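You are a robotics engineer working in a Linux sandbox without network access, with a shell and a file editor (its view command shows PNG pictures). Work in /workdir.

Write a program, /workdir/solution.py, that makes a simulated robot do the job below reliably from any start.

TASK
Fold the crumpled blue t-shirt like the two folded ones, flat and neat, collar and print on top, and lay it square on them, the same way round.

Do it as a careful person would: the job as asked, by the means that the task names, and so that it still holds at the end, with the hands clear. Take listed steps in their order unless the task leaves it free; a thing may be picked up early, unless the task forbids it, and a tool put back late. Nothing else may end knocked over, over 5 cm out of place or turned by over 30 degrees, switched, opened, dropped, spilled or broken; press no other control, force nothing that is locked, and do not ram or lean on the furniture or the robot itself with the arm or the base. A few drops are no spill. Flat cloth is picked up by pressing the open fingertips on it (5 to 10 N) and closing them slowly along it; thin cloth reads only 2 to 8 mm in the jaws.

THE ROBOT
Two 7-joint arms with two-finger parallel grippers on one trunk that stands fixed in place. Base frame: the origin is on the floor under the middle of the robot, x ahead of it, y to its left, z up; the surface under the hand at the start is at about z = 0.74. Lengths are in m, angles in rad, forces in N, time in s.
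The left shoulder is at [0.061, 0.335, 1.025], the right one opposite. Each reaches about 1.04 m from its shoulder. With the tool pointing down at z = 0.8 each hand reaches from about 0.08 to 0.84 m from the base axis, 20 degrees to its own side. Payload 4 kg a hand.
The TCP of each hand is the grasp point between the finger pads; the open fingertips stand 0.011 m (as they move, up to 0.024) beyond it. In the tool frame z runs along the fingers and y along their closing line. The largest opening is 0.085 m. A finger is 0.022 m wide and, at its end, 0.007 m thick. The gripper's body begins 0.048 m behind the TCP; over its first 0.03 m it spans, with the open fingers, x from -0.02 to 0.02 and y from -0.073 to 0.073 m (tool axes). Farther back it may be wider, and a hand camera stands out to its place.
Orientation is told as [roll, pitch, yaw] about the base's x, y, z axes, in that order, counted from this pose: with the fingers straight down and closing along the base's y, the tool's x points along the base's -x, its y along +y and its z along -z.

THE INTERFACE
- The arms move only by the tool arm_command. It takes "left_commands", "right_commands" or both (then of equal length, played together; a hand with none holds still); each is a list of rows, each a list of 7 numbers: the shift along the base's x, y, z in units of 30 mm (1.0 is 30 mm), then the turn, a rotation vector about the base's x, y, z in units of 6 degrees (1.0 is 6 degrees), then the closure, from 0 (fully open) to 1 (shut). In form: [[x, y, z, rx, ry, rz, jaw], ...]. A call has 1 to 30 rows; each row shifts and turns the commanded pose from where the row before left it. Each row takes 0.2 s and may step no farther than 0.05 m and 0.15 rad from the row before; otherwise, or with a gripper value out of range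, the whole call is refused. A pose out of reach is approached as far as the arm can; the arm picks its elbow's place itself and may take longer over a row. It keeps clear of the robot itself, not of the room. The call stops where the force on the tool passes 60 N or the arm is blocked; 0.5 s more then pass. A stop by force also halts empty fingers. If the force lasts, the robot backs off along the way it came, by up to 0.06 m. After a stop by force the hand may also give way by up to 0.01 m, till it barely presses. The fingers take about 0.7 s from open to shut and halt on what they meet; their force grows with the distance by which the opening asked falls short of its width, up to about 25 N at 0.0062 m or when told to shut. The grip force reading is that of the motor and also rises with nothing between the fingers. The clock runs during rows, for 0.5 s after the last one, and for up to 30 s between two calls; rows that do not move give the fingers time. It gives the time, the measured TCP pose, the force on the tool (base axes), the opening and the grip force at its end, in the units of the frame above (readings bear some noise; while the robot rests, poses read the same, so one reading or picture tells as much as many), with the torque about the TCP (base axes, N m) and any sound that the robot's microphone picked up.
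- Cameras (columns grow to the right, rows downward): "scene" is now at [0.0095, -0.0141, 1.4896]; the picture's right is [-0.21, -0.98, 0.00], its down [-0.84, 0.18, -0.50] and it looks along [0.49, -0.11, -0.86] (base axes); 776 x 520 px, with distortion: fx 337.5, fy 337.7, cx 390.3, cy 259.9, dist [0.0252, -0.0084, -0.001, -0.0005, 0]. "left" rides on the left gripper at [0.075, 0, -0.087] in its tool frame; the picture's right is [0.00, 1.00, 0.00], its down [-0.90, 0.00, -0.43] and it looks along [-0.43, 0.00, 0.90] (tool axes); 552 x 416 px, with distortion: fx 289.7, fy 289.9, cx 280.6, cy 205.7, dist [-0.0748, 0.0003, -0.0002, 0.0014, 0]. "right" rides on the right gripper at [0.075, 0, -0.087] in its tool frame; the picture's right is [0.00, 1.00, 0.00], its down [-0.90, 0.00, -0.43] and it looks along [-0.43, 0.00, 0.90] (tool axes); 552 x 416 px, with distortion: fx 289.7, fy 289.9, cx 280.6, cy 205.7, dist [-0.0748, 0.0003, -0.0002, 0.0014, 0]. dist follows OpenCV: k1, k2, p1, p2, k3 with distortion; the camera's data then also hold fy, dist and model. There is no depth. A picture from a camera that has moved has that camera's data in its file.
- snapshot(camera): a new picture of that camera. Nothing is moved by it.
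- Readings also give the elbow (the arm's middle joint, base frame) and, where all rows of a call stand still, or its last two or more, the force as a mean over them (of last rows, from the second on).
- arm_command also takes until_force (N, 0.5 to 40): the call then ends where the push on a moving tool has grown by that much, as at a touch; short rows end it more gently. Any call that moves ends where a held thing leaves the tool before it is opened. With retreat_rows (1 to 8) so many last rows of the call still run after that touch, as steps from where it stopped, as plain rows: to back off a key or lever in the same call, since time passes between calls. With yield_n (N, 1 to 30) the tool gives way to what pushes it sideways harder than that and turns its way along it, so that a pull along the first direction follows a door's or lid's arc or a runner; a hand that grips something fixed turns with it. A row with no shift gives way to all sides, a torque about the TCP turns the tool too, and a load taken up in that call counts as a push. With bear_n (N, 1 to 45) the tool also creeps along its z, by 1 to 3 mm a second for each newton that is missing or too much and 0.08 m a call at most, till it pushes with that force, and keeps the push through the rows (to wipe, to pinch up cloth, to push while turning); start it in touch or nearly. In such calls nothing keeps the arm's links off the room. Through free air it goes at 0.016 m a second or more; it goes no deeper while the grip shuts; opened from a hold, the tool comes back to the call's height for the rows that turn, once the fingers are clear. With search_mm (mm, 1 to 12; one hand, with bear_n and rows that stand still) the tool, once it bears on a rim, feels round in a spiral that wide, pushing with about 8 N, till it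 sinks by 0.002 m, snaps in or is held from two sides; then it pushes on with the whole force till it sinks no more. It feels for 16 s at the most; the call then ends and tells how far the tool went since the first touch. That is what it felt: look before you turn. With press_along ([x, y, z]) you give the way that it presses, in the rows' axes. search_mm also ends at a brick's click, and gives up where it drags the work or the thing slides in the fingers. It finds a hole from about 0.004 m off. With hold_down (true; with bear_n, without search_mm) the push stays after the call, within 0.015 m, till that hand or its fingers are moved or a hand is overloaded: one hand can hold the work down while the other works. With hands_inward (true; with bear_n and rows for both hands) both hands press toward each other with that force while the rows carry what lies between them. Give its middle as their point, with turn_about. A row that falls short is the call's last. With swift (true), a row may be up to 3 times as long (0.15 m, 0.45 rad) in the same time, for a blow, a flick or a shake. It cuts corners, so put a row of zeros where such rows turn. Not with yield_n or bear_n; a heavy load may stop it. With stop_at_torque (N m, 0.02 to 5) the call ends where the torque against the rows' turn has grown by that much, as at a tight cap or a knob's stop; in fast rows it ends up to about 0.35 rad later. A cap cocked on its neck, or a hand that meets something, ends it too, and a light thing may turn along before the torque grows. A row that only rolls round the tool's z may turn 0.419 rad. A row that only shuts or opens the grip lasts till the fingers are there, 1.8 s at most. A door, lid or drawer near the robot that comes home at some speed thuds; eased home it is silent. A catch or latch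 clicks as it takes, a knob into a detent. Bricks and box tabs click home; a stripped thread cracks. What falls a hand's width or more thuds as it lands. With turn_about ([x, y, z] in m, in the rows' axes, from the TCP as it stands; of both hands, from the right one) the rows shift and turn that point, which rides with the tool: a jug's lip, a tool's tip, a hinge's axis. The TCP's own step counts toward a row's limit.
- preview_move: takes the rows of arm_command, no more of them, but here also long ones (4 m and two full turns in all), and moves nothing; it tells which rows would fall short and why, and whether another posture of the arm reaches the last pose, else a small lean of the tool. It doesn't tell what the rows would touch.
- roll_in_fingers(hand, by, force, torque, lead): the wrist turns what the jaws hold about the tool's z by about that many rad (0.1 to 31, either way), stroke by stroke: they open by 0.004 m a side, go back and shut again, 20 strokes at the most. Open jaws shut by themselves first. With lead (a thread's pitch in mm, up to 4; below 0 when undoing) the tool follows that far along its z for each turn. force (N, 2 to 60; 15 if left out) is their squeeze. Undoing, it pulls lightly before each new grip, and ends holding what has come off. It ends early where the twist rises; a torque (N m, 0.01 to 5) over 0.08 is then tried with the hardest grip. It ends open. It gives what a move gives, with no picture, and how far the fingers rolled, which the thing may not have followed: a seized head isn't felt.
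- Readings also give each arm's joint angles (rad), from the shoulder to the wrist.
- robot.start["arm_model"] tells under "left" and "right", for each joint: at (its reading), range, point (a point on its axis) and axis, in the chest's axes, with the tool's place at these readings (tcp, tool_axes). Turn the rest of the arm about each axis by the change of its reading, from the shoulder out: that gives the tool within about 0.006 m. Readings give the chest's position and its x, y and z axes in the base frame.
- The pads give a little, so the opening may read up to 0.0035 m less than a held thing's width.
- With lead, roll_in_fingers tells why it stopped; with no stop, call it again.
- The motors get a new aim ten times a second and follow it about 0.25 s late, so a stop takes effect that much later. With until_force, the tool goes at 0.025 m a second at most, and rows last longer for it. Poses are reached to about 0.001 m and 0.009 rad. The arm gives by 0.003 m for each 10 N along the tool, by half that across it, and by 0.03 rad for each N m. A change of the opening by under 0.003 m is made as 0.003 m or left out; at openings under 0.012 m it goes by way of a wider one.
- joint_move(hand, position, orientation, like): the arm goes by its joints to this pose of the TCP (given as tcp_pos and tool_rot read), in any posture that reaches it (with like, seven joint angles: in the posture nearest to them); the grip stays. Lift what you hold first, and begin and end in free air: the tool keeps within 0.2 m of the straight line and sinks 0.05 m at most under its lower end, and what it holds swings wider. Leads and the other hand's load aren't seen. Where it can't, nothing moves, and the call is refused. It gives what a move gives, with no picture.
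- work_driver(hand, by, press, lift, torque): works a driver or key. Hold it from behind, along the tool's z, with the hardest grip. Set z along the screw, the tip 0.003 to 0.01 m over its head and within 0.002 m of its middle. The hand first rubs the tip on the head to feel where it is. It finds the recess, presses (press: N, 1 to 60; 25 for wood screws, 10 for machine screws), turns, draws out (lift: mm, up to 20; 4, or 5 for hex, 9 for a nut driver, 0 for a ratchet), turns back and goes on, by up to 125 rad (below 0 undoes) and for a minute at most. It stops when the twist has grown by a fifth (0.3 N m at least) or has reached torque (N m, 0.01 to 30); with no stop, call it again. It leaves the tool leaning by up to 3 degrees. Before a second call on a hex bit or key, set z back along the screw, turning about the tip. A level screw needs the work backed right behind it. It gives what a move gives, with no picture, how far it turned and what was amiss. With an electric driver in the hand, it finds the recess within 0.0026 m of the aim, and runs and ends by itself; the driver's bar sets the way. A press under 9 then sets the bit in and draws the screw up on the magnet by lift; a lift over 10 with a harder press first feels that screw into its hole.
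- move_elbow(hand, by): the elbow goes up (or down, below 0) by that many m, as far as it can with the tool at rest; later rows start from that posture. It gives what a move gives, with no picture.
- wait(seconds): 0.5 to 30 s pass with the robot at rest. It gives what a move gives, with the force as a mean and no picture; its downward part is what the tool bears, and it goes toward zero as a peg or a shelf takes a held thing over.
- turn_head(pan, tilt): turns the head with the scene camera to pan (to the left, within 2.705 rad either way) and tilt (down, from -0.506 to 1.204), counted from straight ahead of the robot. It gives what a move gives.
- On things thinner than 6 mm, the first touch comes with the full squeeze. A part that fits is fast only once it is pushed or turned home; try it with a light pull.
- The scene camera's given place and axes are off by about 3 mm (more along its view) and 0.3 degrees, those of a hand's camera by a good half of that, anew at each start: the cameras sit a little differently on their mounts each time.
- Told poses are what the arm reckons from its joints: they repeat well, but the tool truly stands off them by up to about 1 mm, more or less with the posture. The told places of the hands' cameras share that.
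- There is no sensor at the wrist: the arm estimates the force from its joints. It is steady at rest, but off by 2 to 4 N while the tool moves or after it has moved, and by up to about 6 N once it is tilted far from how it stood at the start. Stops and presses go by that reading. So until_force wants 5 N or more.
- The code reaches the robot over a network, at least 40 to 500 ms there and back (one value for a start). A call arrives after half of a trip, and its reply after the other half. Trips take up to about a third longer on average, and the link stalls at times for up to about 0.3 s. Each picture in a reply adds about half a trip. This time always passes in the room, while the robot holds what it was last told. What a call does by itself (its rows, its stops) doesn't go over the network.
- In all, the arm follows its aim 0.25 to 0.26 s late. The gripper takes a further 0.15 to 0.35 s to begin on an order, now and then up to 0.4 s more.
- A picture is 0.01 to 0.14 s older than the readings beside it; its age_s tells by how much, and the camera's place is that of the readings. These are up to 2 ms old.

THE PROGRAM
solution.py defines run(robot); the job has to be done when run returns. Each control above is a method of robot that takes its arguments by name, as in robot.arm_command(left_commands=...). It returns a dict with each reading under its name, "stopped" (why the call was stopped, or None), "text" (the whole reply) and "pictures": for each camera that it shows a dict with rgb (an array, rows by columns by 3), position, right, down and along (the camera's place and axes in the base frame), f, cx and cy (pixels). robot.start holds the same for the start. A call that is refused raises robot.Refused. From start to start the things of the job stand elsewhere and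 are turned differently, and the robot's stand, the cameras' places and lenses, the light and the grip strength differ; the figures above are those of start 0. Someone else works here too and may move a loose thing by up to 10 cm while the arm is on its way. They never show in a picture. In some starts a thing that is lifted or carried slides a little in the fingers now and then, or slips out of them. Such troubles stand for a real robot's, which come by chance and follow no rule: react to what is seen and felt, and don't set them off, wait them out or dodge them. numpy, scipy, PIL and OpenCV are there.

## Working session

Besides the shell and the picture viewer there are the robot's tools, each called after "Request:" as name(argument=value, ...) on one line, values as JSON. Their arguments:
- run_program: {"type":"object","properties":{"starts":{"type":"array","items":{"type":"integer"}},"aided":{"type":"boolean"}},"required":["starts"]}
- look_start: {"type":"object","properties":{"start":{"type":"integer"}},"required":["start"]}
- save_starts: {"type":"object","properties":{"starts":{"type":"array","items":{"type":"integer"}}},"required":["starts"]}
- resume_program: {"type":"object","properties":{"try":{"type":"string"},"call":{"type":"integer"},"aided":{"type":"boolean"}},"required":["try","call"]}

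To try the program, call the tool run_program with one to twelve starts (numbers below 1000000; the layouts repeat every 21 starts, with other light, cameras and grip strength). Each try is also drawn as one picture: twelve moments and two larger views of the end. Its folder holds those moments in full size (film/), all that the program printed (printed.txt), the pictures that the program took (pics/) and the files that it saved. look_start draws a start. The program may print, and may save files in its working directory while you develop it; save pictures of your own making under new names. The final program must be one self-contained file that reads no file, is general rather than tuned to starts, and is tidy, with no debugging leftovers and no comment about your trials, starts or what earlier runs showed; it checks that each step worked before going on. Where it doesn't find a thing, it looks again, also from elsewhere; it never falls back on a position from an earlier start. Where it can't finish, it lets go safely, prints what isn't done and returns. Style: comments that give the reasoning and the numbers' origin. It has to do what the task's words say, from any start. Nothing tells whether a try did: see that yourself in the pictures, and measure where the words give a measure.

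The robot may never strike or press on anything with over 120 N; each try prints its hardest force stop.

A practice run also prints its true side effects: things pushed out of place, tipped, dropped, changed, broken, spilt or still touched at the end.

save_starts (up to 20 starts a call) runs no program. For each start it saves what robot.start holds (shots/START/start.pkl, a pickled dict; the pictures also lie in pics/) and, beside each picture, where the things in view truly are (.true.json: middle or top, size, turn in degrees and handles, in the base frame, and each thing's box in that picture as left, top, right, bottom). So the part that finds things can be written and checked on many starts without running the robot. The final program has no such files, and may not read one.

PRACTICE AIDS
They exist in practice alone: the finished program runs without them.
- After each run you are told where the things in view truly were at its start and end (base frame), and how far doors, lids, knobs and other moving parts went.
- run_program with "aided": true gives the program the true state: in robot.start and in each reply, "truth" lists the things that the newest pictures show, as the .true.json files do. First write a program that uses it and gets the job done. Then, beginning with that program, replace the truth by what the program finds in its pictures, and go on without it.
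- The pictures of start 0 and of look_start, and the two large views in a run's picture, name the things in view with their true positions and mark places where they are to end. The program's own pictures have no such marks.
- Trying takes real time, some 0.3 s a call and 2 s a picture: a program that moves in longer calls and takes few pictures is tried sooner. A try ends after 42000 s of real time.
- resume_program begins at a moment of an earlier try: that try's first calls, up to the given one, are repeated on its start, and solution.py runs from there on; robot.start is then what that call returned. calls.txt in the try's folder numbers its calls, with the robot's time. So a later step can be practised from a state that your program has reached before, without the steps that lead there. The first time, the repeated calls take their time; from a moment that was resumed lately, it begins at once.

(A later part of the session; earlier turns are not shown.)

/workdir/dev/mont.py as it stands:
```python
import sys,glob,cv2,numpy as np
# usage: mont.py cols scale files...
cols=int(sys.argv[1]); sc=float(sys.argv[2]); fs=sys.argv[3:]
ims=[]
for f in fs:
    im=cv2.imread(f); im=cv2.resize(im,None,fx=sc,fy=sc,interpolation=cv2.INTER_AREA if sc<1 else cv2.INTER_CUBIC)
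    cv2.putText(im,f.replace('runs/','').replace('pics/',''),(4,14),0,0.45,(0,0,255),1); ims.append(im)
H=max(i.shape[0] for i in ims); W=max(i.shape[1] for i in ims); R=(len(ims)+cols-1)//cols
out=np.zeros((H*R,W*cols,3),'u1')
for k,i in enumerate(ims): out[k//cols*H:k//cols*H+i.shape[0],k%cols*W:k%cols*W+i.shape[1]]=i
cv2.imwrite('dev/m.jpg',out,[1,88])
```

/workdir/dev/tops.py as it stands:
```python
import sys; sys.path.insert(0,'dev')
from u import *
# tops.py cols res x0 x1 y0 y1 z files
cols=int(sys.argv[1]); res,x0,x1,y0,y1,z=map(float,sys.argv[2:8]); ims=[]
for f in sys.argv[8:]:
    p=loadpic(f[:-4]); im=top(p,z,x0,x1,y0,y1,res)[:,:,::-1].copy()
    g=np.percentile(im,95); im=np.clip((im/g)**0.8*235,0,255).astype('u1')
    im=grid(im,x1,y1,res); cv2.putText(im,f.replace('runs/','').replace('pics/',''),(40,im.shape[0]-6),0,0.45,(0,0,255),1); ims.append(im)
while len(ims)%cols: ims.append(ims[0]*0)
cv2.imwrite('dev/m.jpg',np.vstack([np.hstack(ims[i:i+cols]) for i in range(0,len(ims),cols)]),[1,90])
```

```bash
cd /workdir; P=runs/007_start0/pics; python3 dev/tops.py 4 0.0015 0.25 0.95 -0.5 0.15 0.743 $P/006_scene.png $P/010_scene.png $P/017_scene.png $P/019_scene.png $P/024_scene.png $P/028_scene.png $P/034_scene.png $P/042_scene.png
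```

```text
(no output)
```

View /workdir/dev/m.jpg

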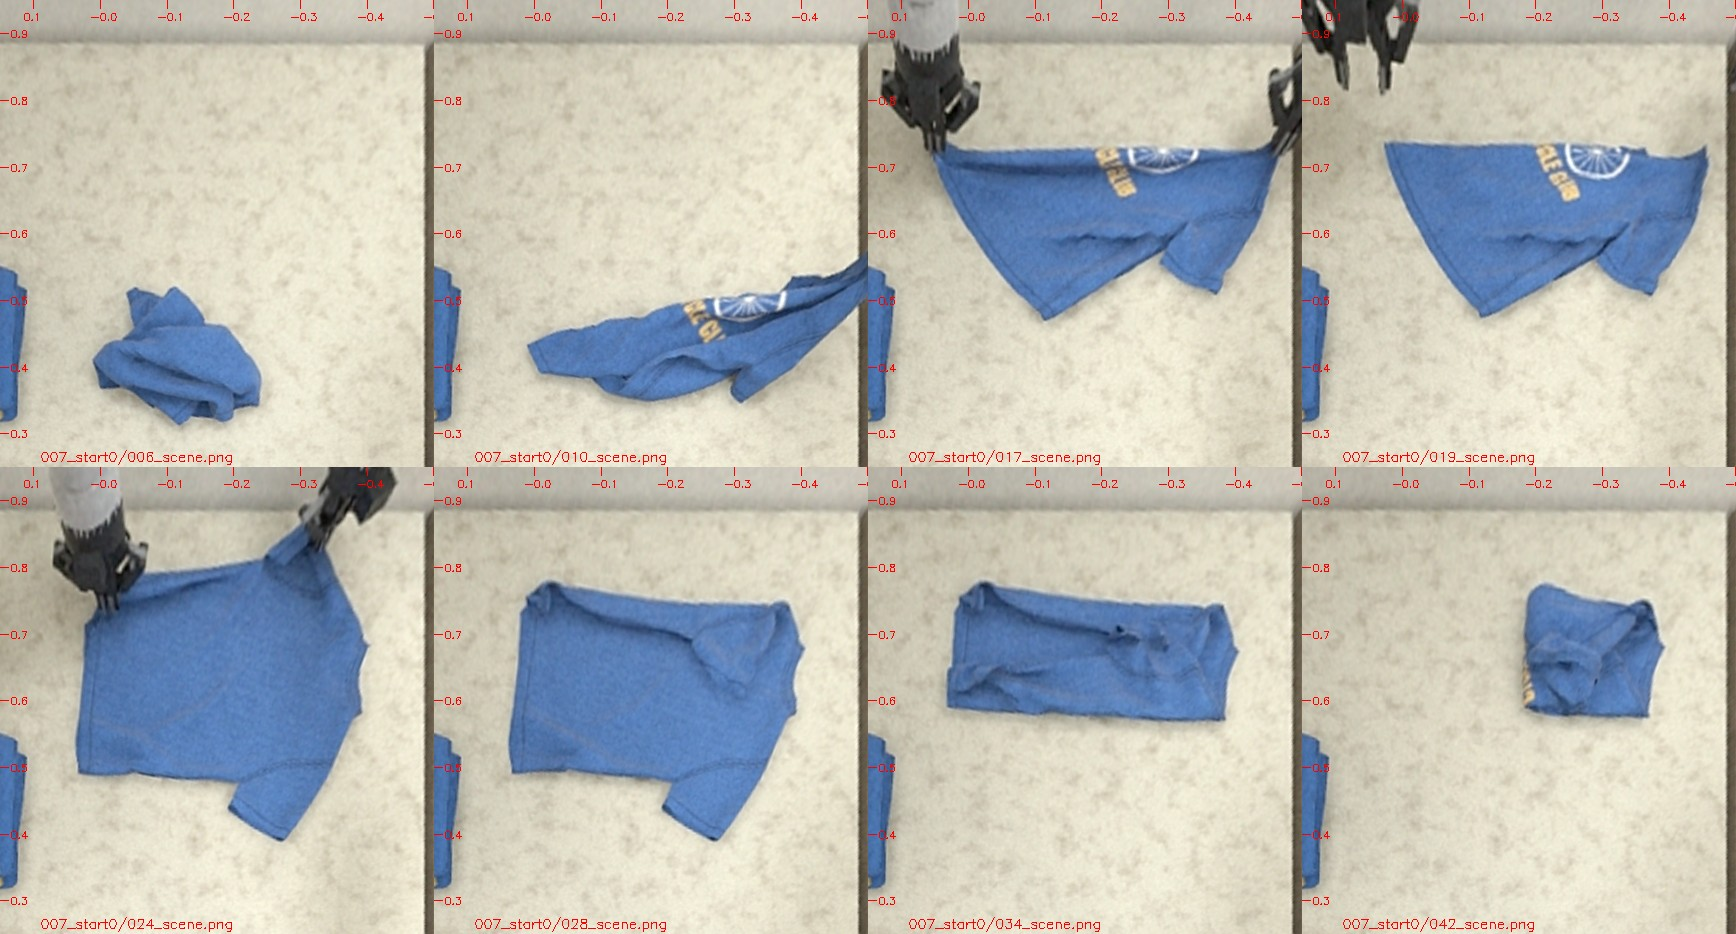

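```bash
cd /workdir; ls runs/007_start4/pics/*right.png runs/007_start5/pics/*right.png; python3 dev/mont.py 3 1.1 runs/007_start0/pics/036_right.png $(ls runs/007_start4/pics/*right.png | sed -n 2p) $(ls runs/007_start5/pics/*right.png | sed -n 2p) runs/007_start0/pics/044_right.png $(ls runs/007_start4/pics/*right.png | sed -n 3p) $(ls runs/007_start5/pics/*right.png | sed -n 3p); cp dev/m.jpg dev/m2.jpg; python3 dev/tops.py 5 0.002 0.3 1.05 -0.52 0.15 0.743 $(ls runs/007_start10/pics/*scene.png | tail -n +3)
```

```text
runs/007_start4/pics/000_right.png
runs/007_start4/pics/036_right.png
runs/007_start4/pics/044_right.png
runs/007_start5/pics/000_right.png
runs/007_start5/pics/066_right.png
runs/007_start5/pics/074_right.png
```

View /workdir/dev/m2.jpg

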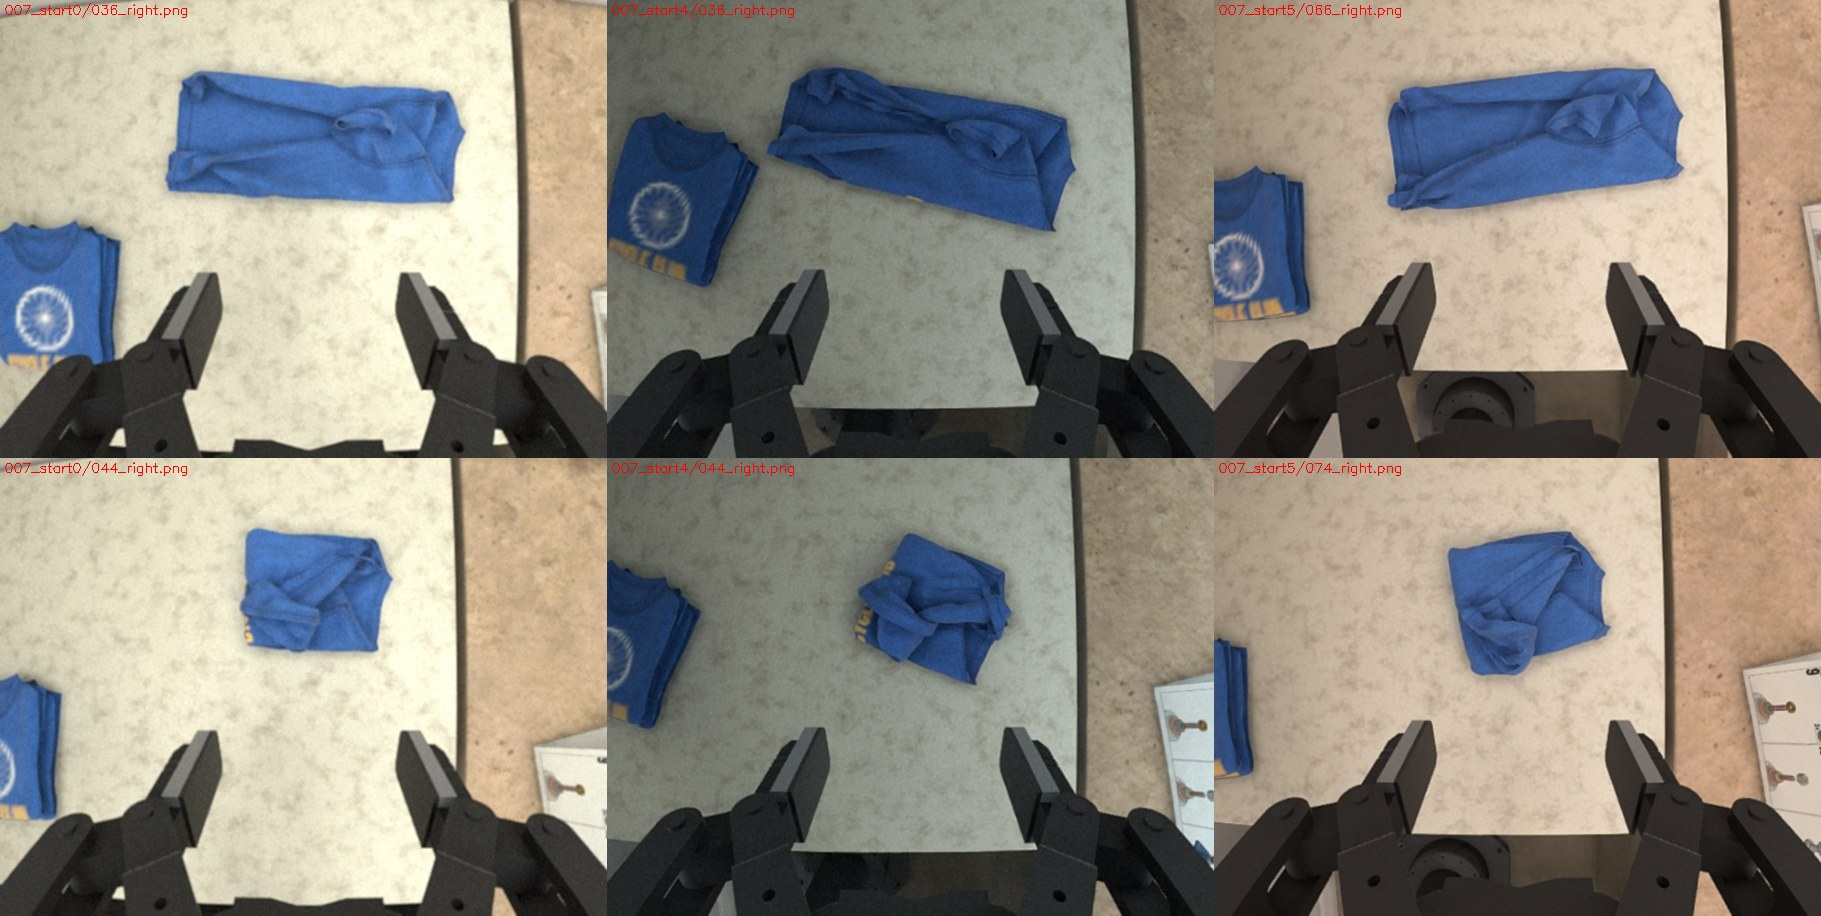

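View /workdir/dev/m.jpg

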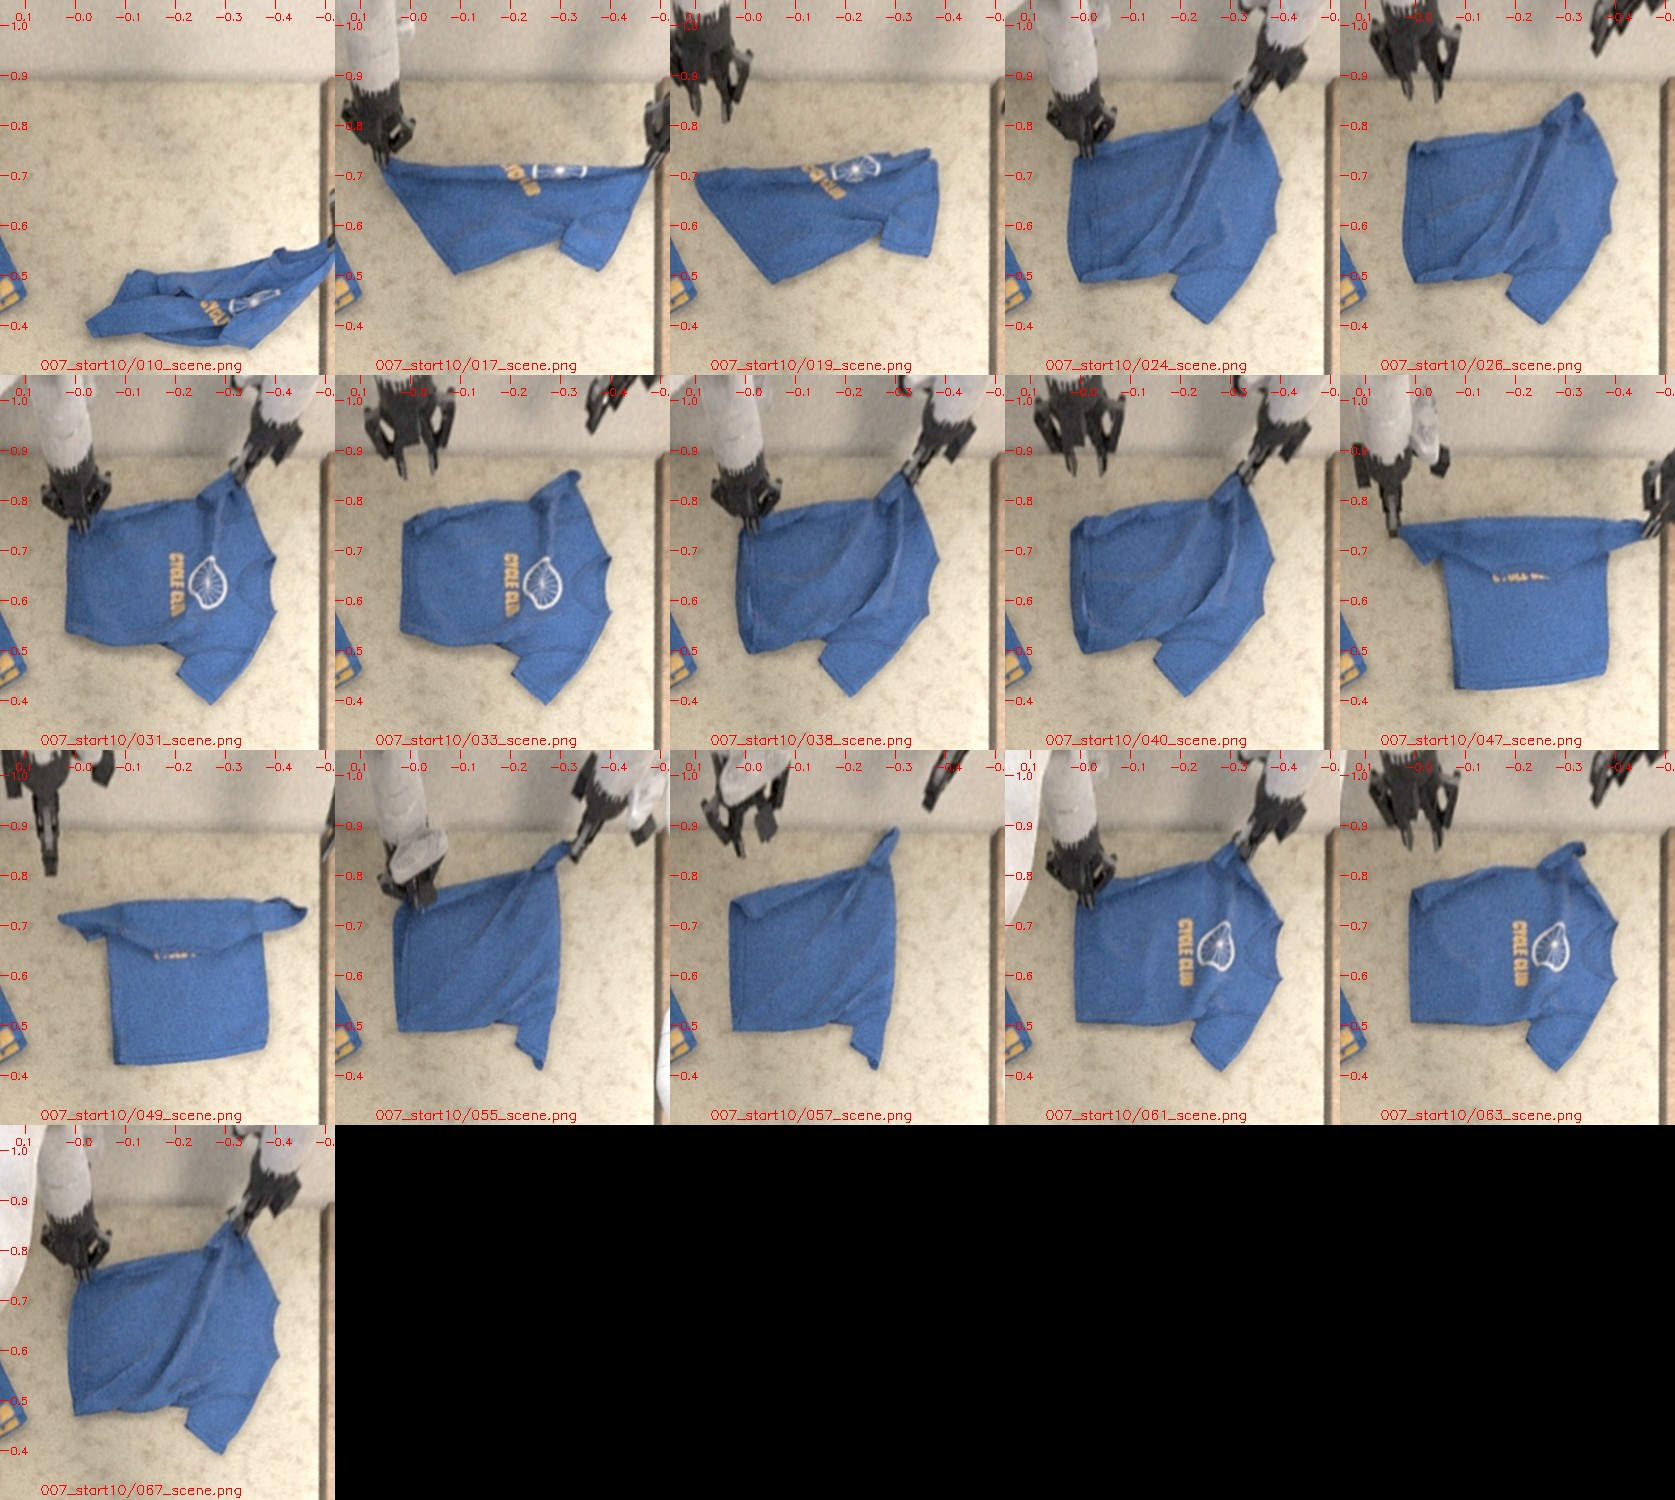

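```bash
cd /workdir; for s in 4 5 10; do echo ==== $s; grep -v '^\s*$' runs/007_start$s/printed.txt | grep '^     l' | sed 's/F \[.*elb/elb/' | awk '{$1=$1};1' | tail -n +3 | awk 'NR%1==0' | grep -E 'face -[12]|face -0.[89]'; done; python3 - <<'E'
import pickle
s=pickle.load(open('shots/0/start.pkl','rb'))
for h in ('left','right'):
    m=s['arm_model'][h]
    print(h, {k:(v if k!='joints' else '') for k,v in m.items()} if isinstance(m,dict) else m)
    for j in m['joints']: print(j)
print([k for k in s])
E
ls dev; cat dev/fake.py dev/load.py; ls start0 shots/5 shots/5/pics
```

```text
==== 4
l [0.681 0.065 0.742] face -0.91 z 0.01,0.00 elb [0.43 0.21 1.19]
l [0.779 0.04 0.754] face -0.89 z 0.24,-0.15 elb [0.44 0.23 1.18]
l [0.839 0.113 1.034] face -1.84 z 0.47,-0.50 elb [0.41 0.43 1.23]
==== 5
l [0.547 0. 1.161] face -1.74 z 0.25,-0.08 elb [0.24 0.22 1.39]
l [0.547 0.037 1.161] face -1.75 z 0.21,-0.04 elb [0.24 0.23 1.39]
l [0.906 0.031 0.78 ] face -1.69 z 0.59,-0.21 elb [0.44 0.22 1.16]
l [0.905 0.031 0.86 ] face -1.69 z 0.59,-0.22 elb [0.43 0.23 1.2 ]
l [ 0.657 -0.366 0.75 ] face -1.06 z 0.34,-0.62 elb [0.37 0.06 1.12]
l [ 0.878 -0.012 0.76 ] face -2.18 z 0.54,-0.24 elb [0.45 0.22 1.15]
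l [ 0.897 -0.017 0.76 ] face -2.07 z 0.58,-0.28 elb [0.45 0.23 1.13]
l [ 0.897 -0.017 0.86 ] face -2.07 z 0.59,-0.29 elb [0.44 0.23 1.18]
l [0.809 0.312 1.032] face -1.94 z 0.45,-0.01 elb [0.37 0.44 1.28]
==== 10
l [0.551 0.006 0.743] face -0.89 z 0.01,0.00 elb [0.35 0.15 1.27]
l [0.362 0.013 1.158] face -1.49 z 0.09,-0.00 elb [0.15 0.26 1.43]
l [0.363 0.047 1.158] face -1.48 z 0.04,-0.00 elb [0.14 0.28 1.43]
l [0.701 0.04 0.782] face -1.48 z 0.07,0.00 elb [0.41 0.18 1.2 ]
l [0.7 0.041 0.865] face -1.48 z 0.07,0.01 elb [0.4 0.19 1.23]
l [ 0.467 -0.364 0.748] face -1.75 z -0.09,-0.51 elb [0.35 0.06 1.15]
l [ 0.718 -0.014 0.761] face -2.76 z 0.13,-0.12 elb [0.43 0.21 1.18]
l [ 0.728 -0.016 0.761] face -2.73 z 0.16,-0.15 elb [0.44 0.22 1.18]
l [ 0.727 -0.016 0.861] face -2.73 z 0.16,-0.15 elb [0.42 0.22 1.22]
l [ 0.523 -0.003 0.743] face -0.84 z -0.01,-0.00 elb [0.28 0.05 1.26]
left {'at': [0.18658, 0.41452, -0.53163, 1.43501, 0.21084, 1.34844, 2.41431], 'range': [[-3.05433, 3.05433], [-2.19911, 2.19911], [-3.05433, 3.05433], [0.03491, 2.53073], [-3.05433, 3.05433], [-2.04204, 2.04204], [-3.05433, 3.05433]], 'point': [[0.06, 0.33, -0.1284], [0.061, 0.3353, 0.0], [0.1454, 0.3258, 0.1926], [0.2248, 0.3053, 0.3864], [0.3727, 0.1652, 0.3418], [0.4498, 0.0963, 0.3185], [0.4497, 0.0962, 0.1511]], 'axis': [[0.0, 0.0, -1.0], [0.1855, 0.9826, 0.0], [0.3958, -0.0747, 0.9153], [0.6159, 0.7609, -0.2042], [0.7285, -0.6487, -0.2202], [0.665, 0.7468, 0.0], [0.0002, -0.0003, -1.0]], 'slides': [False, False, False, False, False, False, False], 'tcp': [0.4497, 0.0961, 0.009], 'tool_axes': [[-1.0, 0.0002, -0.0002], [0.0002, 1.0, -0.0003], [0.0002, -0.0003, -1.0]]}
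a.png
a_base.py
b_arms.py
c_see.py
d_shirt.py
e_job.py
fake.py
lib0.py
lib1.py
load.py
m.jpg
m1.jpg
m2.jpg
mk.sh
mont.py
p1.py
t1.py
t2.py
t3.py
t4.py
t5.py
t6.py
top.log
tops.py
u.py
x6.py
z_debug.py
"""Dry run: a kinematic stand-in that replays saved pictures, to catch coding errors. usage: fake.py start pic1 pic2 ..."""
import sys,pickle,glob,numpy as np,copy; sys.path.insert(0,'dev'); sys.path.insert(0,'.')
from u import loadpic
from scipy.spatial.transform import Rotation as R
class Refused(Exception): pass
class Fake:
    Refused=Refused
    def __init__(s,k,pics):
        s.start=pickle.load(open(f'shots/{k}/start.pkl','rb')); s.s={a:b for a,b in s.start.items() if a!='pictures'}; s.s['text']=''; s.s['stopped']=None; s.pics=pics
    def arm_command(s,**kw):
        for h in ('left','right'):
            rows=kw.get(h+'_commands')
            if rows is None: continue
            assert 1<=len(rows)<=30
            for r in rows:
                lim=3 if kw.get('swift') else 1
                assert np.linalg.norm(r[:3])*0.03<=0.05*lim and np.linalg.norm(r[3:6])*np.radians(6)<=0.15*lim,r
                s.s[h+'_tcp_pos']=np.array(s.s[h+'_tcp_pos'])+np.array(r[:3])*0.03
                s.s[h+'_tool_rot']=(R.from_rotvec(np.array(r[3:6])*np.radians(6))*R.from_euler('xyz',s.s[h+'_tool_rot'])).as_euler('xyz')
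                s.s[h+'_opening']=max(0.003,0.085*(1-r[6]))
            n=len(rows)
        s.s['time_s']=round(s.s['time_s']+0.2*n+1,1)
        return dict(s.s)
    def joint_move(s,hand,position,orientation,like=None):
        s.s[hand+'_tcp_pos']=np.array(position); s.s[hand+'_tool_rot']=orientation; return dict(s.s)
    def turn_head(s,**k): return dict(s.s)
    def wait(s,**k): return dict(s.s)
    def snapshot(s,camera):
        f=s.pics.pop(0) if len(s.pics)>1 else s.pics[0]
        return dict(s.s,pictures={camera:loadpic(f[:-4])})
import solution
solution.run(Fake(int(sys.argv[1]),sys.argv[2:]))
import sys,glob,json,time,pickle,re; sys.path.insert(0,'dev')
exec(''.join(open(f'dev/{n}.py').read() for n in ('a_base','b_arms','c_see','d_shirt')))
from u import loadpic
np.set_printoptions(suppress=True,precision=4,linewidth=200)
def px(q): return cells(q).round().astype(int)
shots/5:
pics
start.pkl

shots/5/pics:
000_left.json
000_left.png
000_left.true.json
000_right.json
000_right.png
000_right.true.json
000_scene.json
000_scene.png
000_scene.true.json

start0:
picsTraceback (most recent call last):
  File "<stdin>", line 6, in <module>
KeyError: 'joints'
```

```bash
cd /workdir; python3 dev/tops.py 5 0.002 0.4 1.15 -0.52 0.15 0.743 $(ls runs/007_start5/pics/*scene.png | tail -n +3 | head -14) runs/007_start4/pics/0{17,19,24,28,34}_scene.png
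```

```text
(no output)
```

View /workdir/dev/m.jpg

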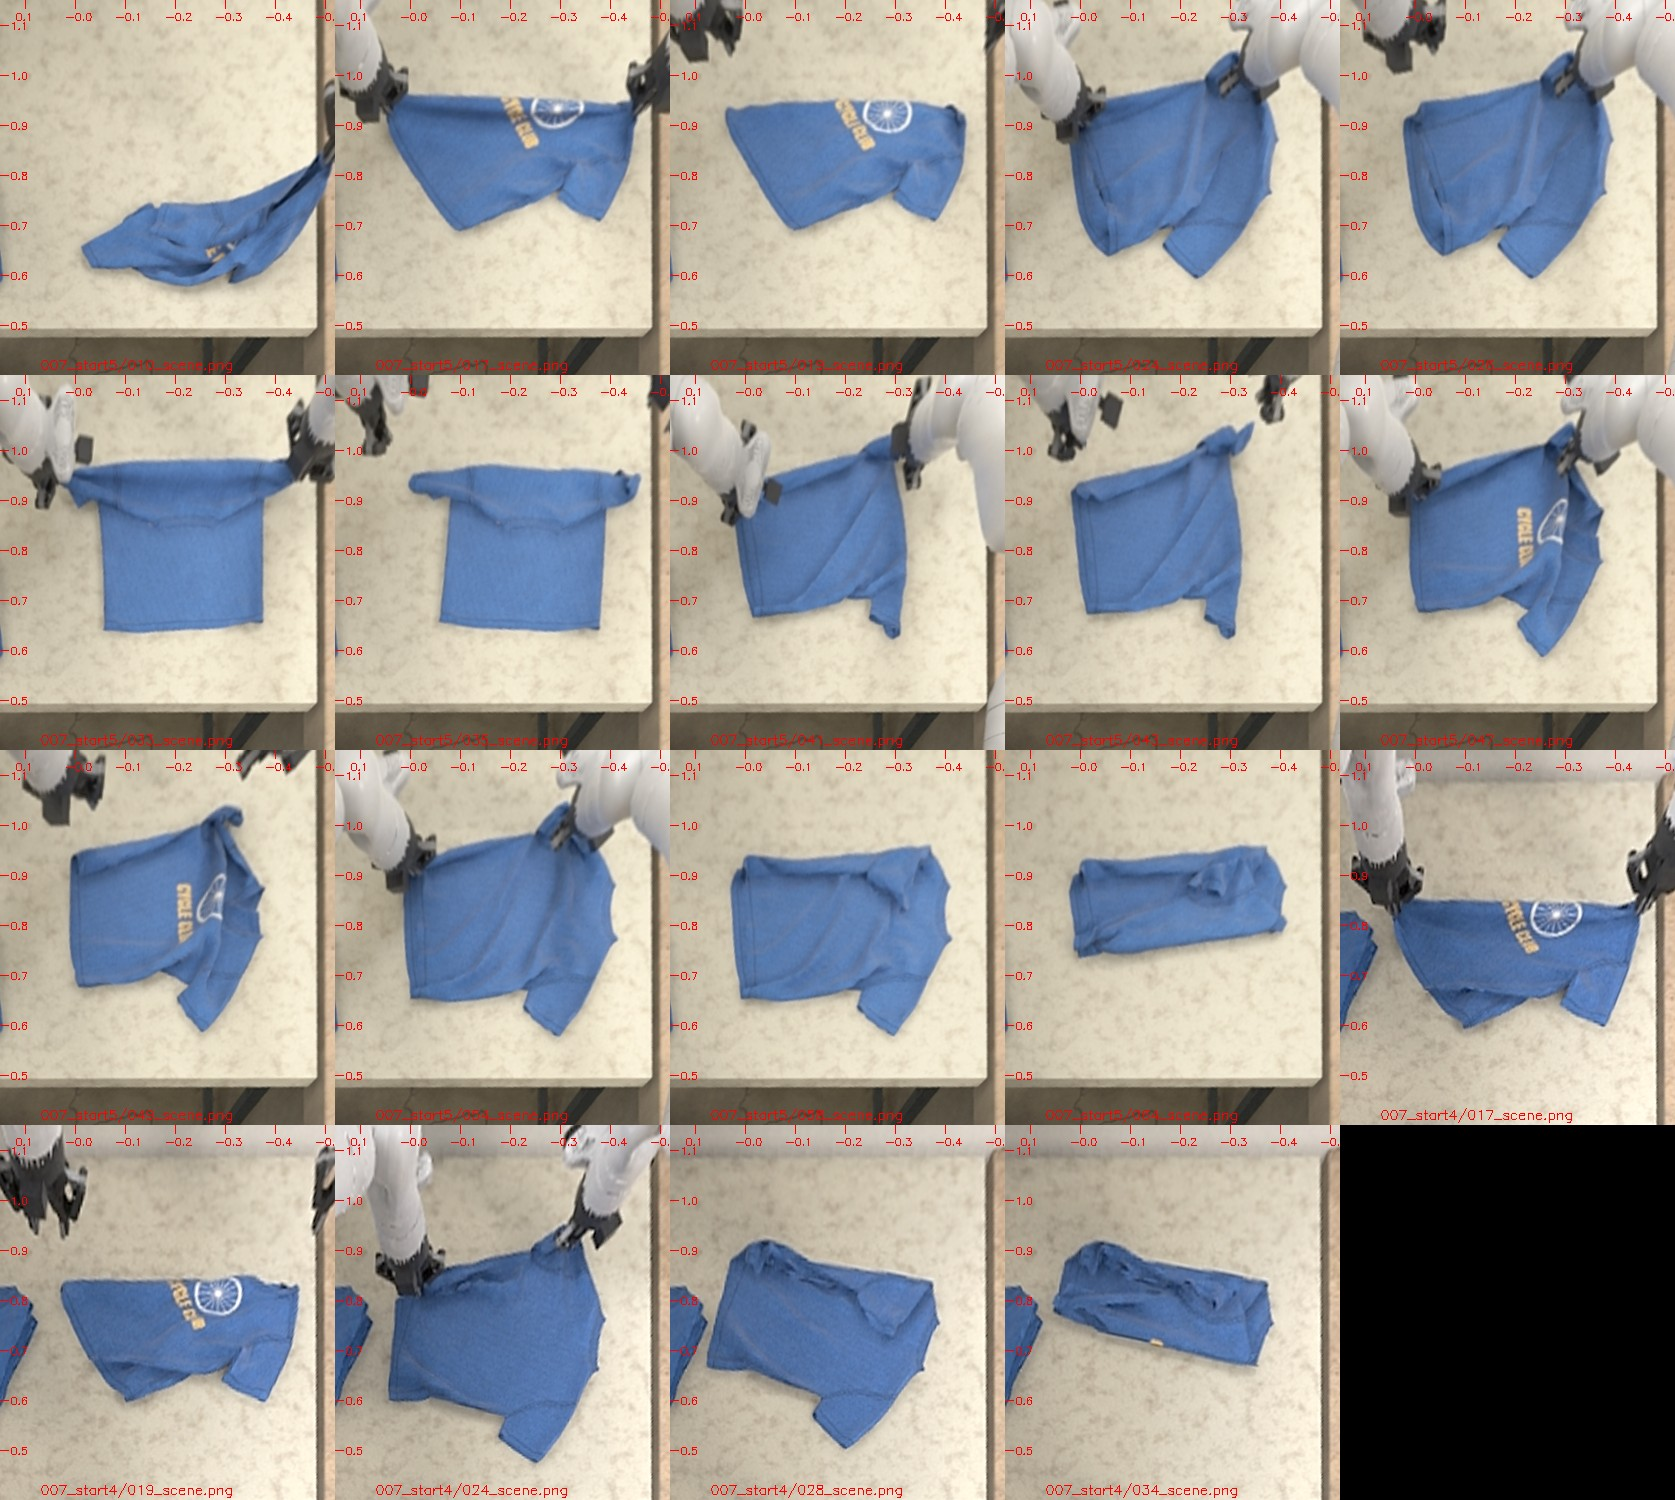

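View /workdir/runs/007_start5/film.png

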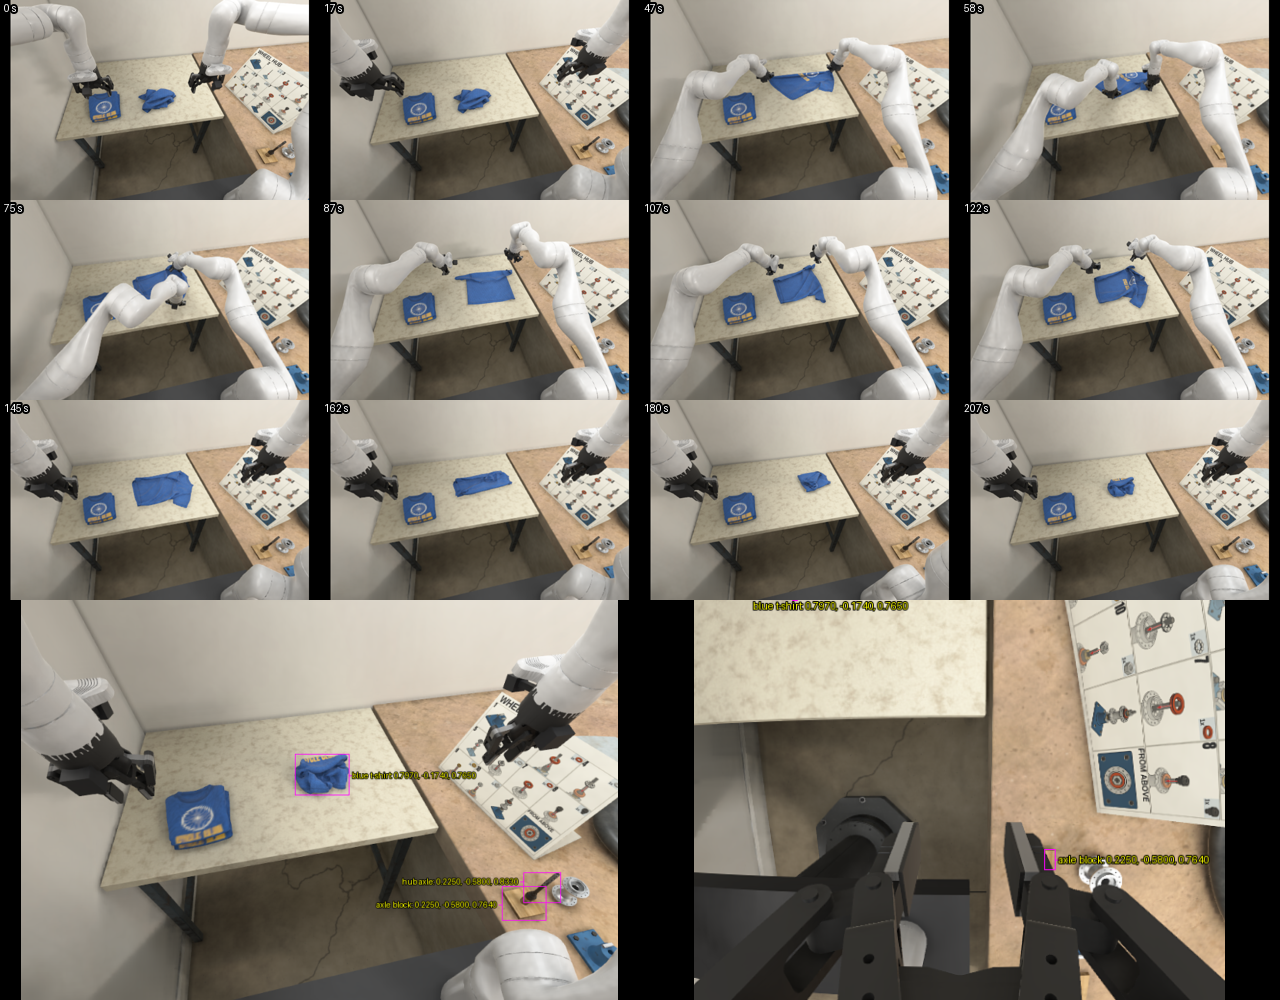

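```bash
cd /workdir; for s in 0 1 2 3 4 5 6 7 8 9 10 11; do echo -n "$s: "; ls runs/005_start$s/pics | grep scene.png | tr '\n' ' '; echo; done;  for s in 1 2 4 5; do echo -n "$s: "; ls runs/006_start$s/pics | grep scene.png | tr '\n' ' '; echo; done; python3 dev/tops.py 6 0.0025 0.25 1.0 -0.52 0.2 0.743 $(for s in 0 1 2 3 4 5 6 7 8 9 10 11; do ls runs/005_start$s/pics/*scene.png | tail -1; done) $(ls runs/006_start4/pics/*scene.png | tail -6) $(ls runs/006_start1/pics/*scene.png | tail -6)
```

```text
0: 000_scene.png 009_scene.png 013_scene.png 018_scene.png 022_scene.png 
1: 000_scene.png 009_scene.png 013_scene.png 018_scene.png 020_scene.png 024_scene.png 
2: 000_scene.png 009_scene.png 013_scene.png 018_scene.png 022_scene.png 
3: 000_scene.png 009_scene.png 013_scene.png 018_scene.png 020_scene.png 024_scene.png 
4: 000_scene.png 009_scene.png 013_scene.png 018_scene.png 022_scene.png 
5: 000_scene.png 009_scene.png 013_scene.png 018_scene.png 020_scene.png 024_scene.png 
6: 000_scene.png 009_scene.png 013_scene.png 
7: 000_scene.png 009_scene.png 013_scene.png 
8: 000_scene.png 009_scene.png 013_scene.png 018_scene.png 022_scene.png 
9: 000_scene.png 009_scene.png 013_scene.png 
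10: 000_scene.png 009_scene.png 013_scene.png 018_scene.png 022_scene.png 
11: 000_scene.png 009_scene.png 013_scene.png 018_scene.png 020_scene.png 024_scene.png 
1: 000_scene.png 006_scene.png 010_scene.png 017_scene.png 019_scene.png 023_scene.png 025_scene.png 028_scene.png 
2: 000_scene.png 006_scene.png 010_scene.png 017_scene.png 024_scene.png 031_scene.png 
4: 000_scene.png 006_scene.png 010_scene.png 016_scene.png 023_scene.png 025_scene.png 029_scene.png 031_scene.png 034_scene.png 
5: 000_scene.png 006_scene.png 010_scene.png 017_scene.png 024_scene.png 031_scene.png 
```

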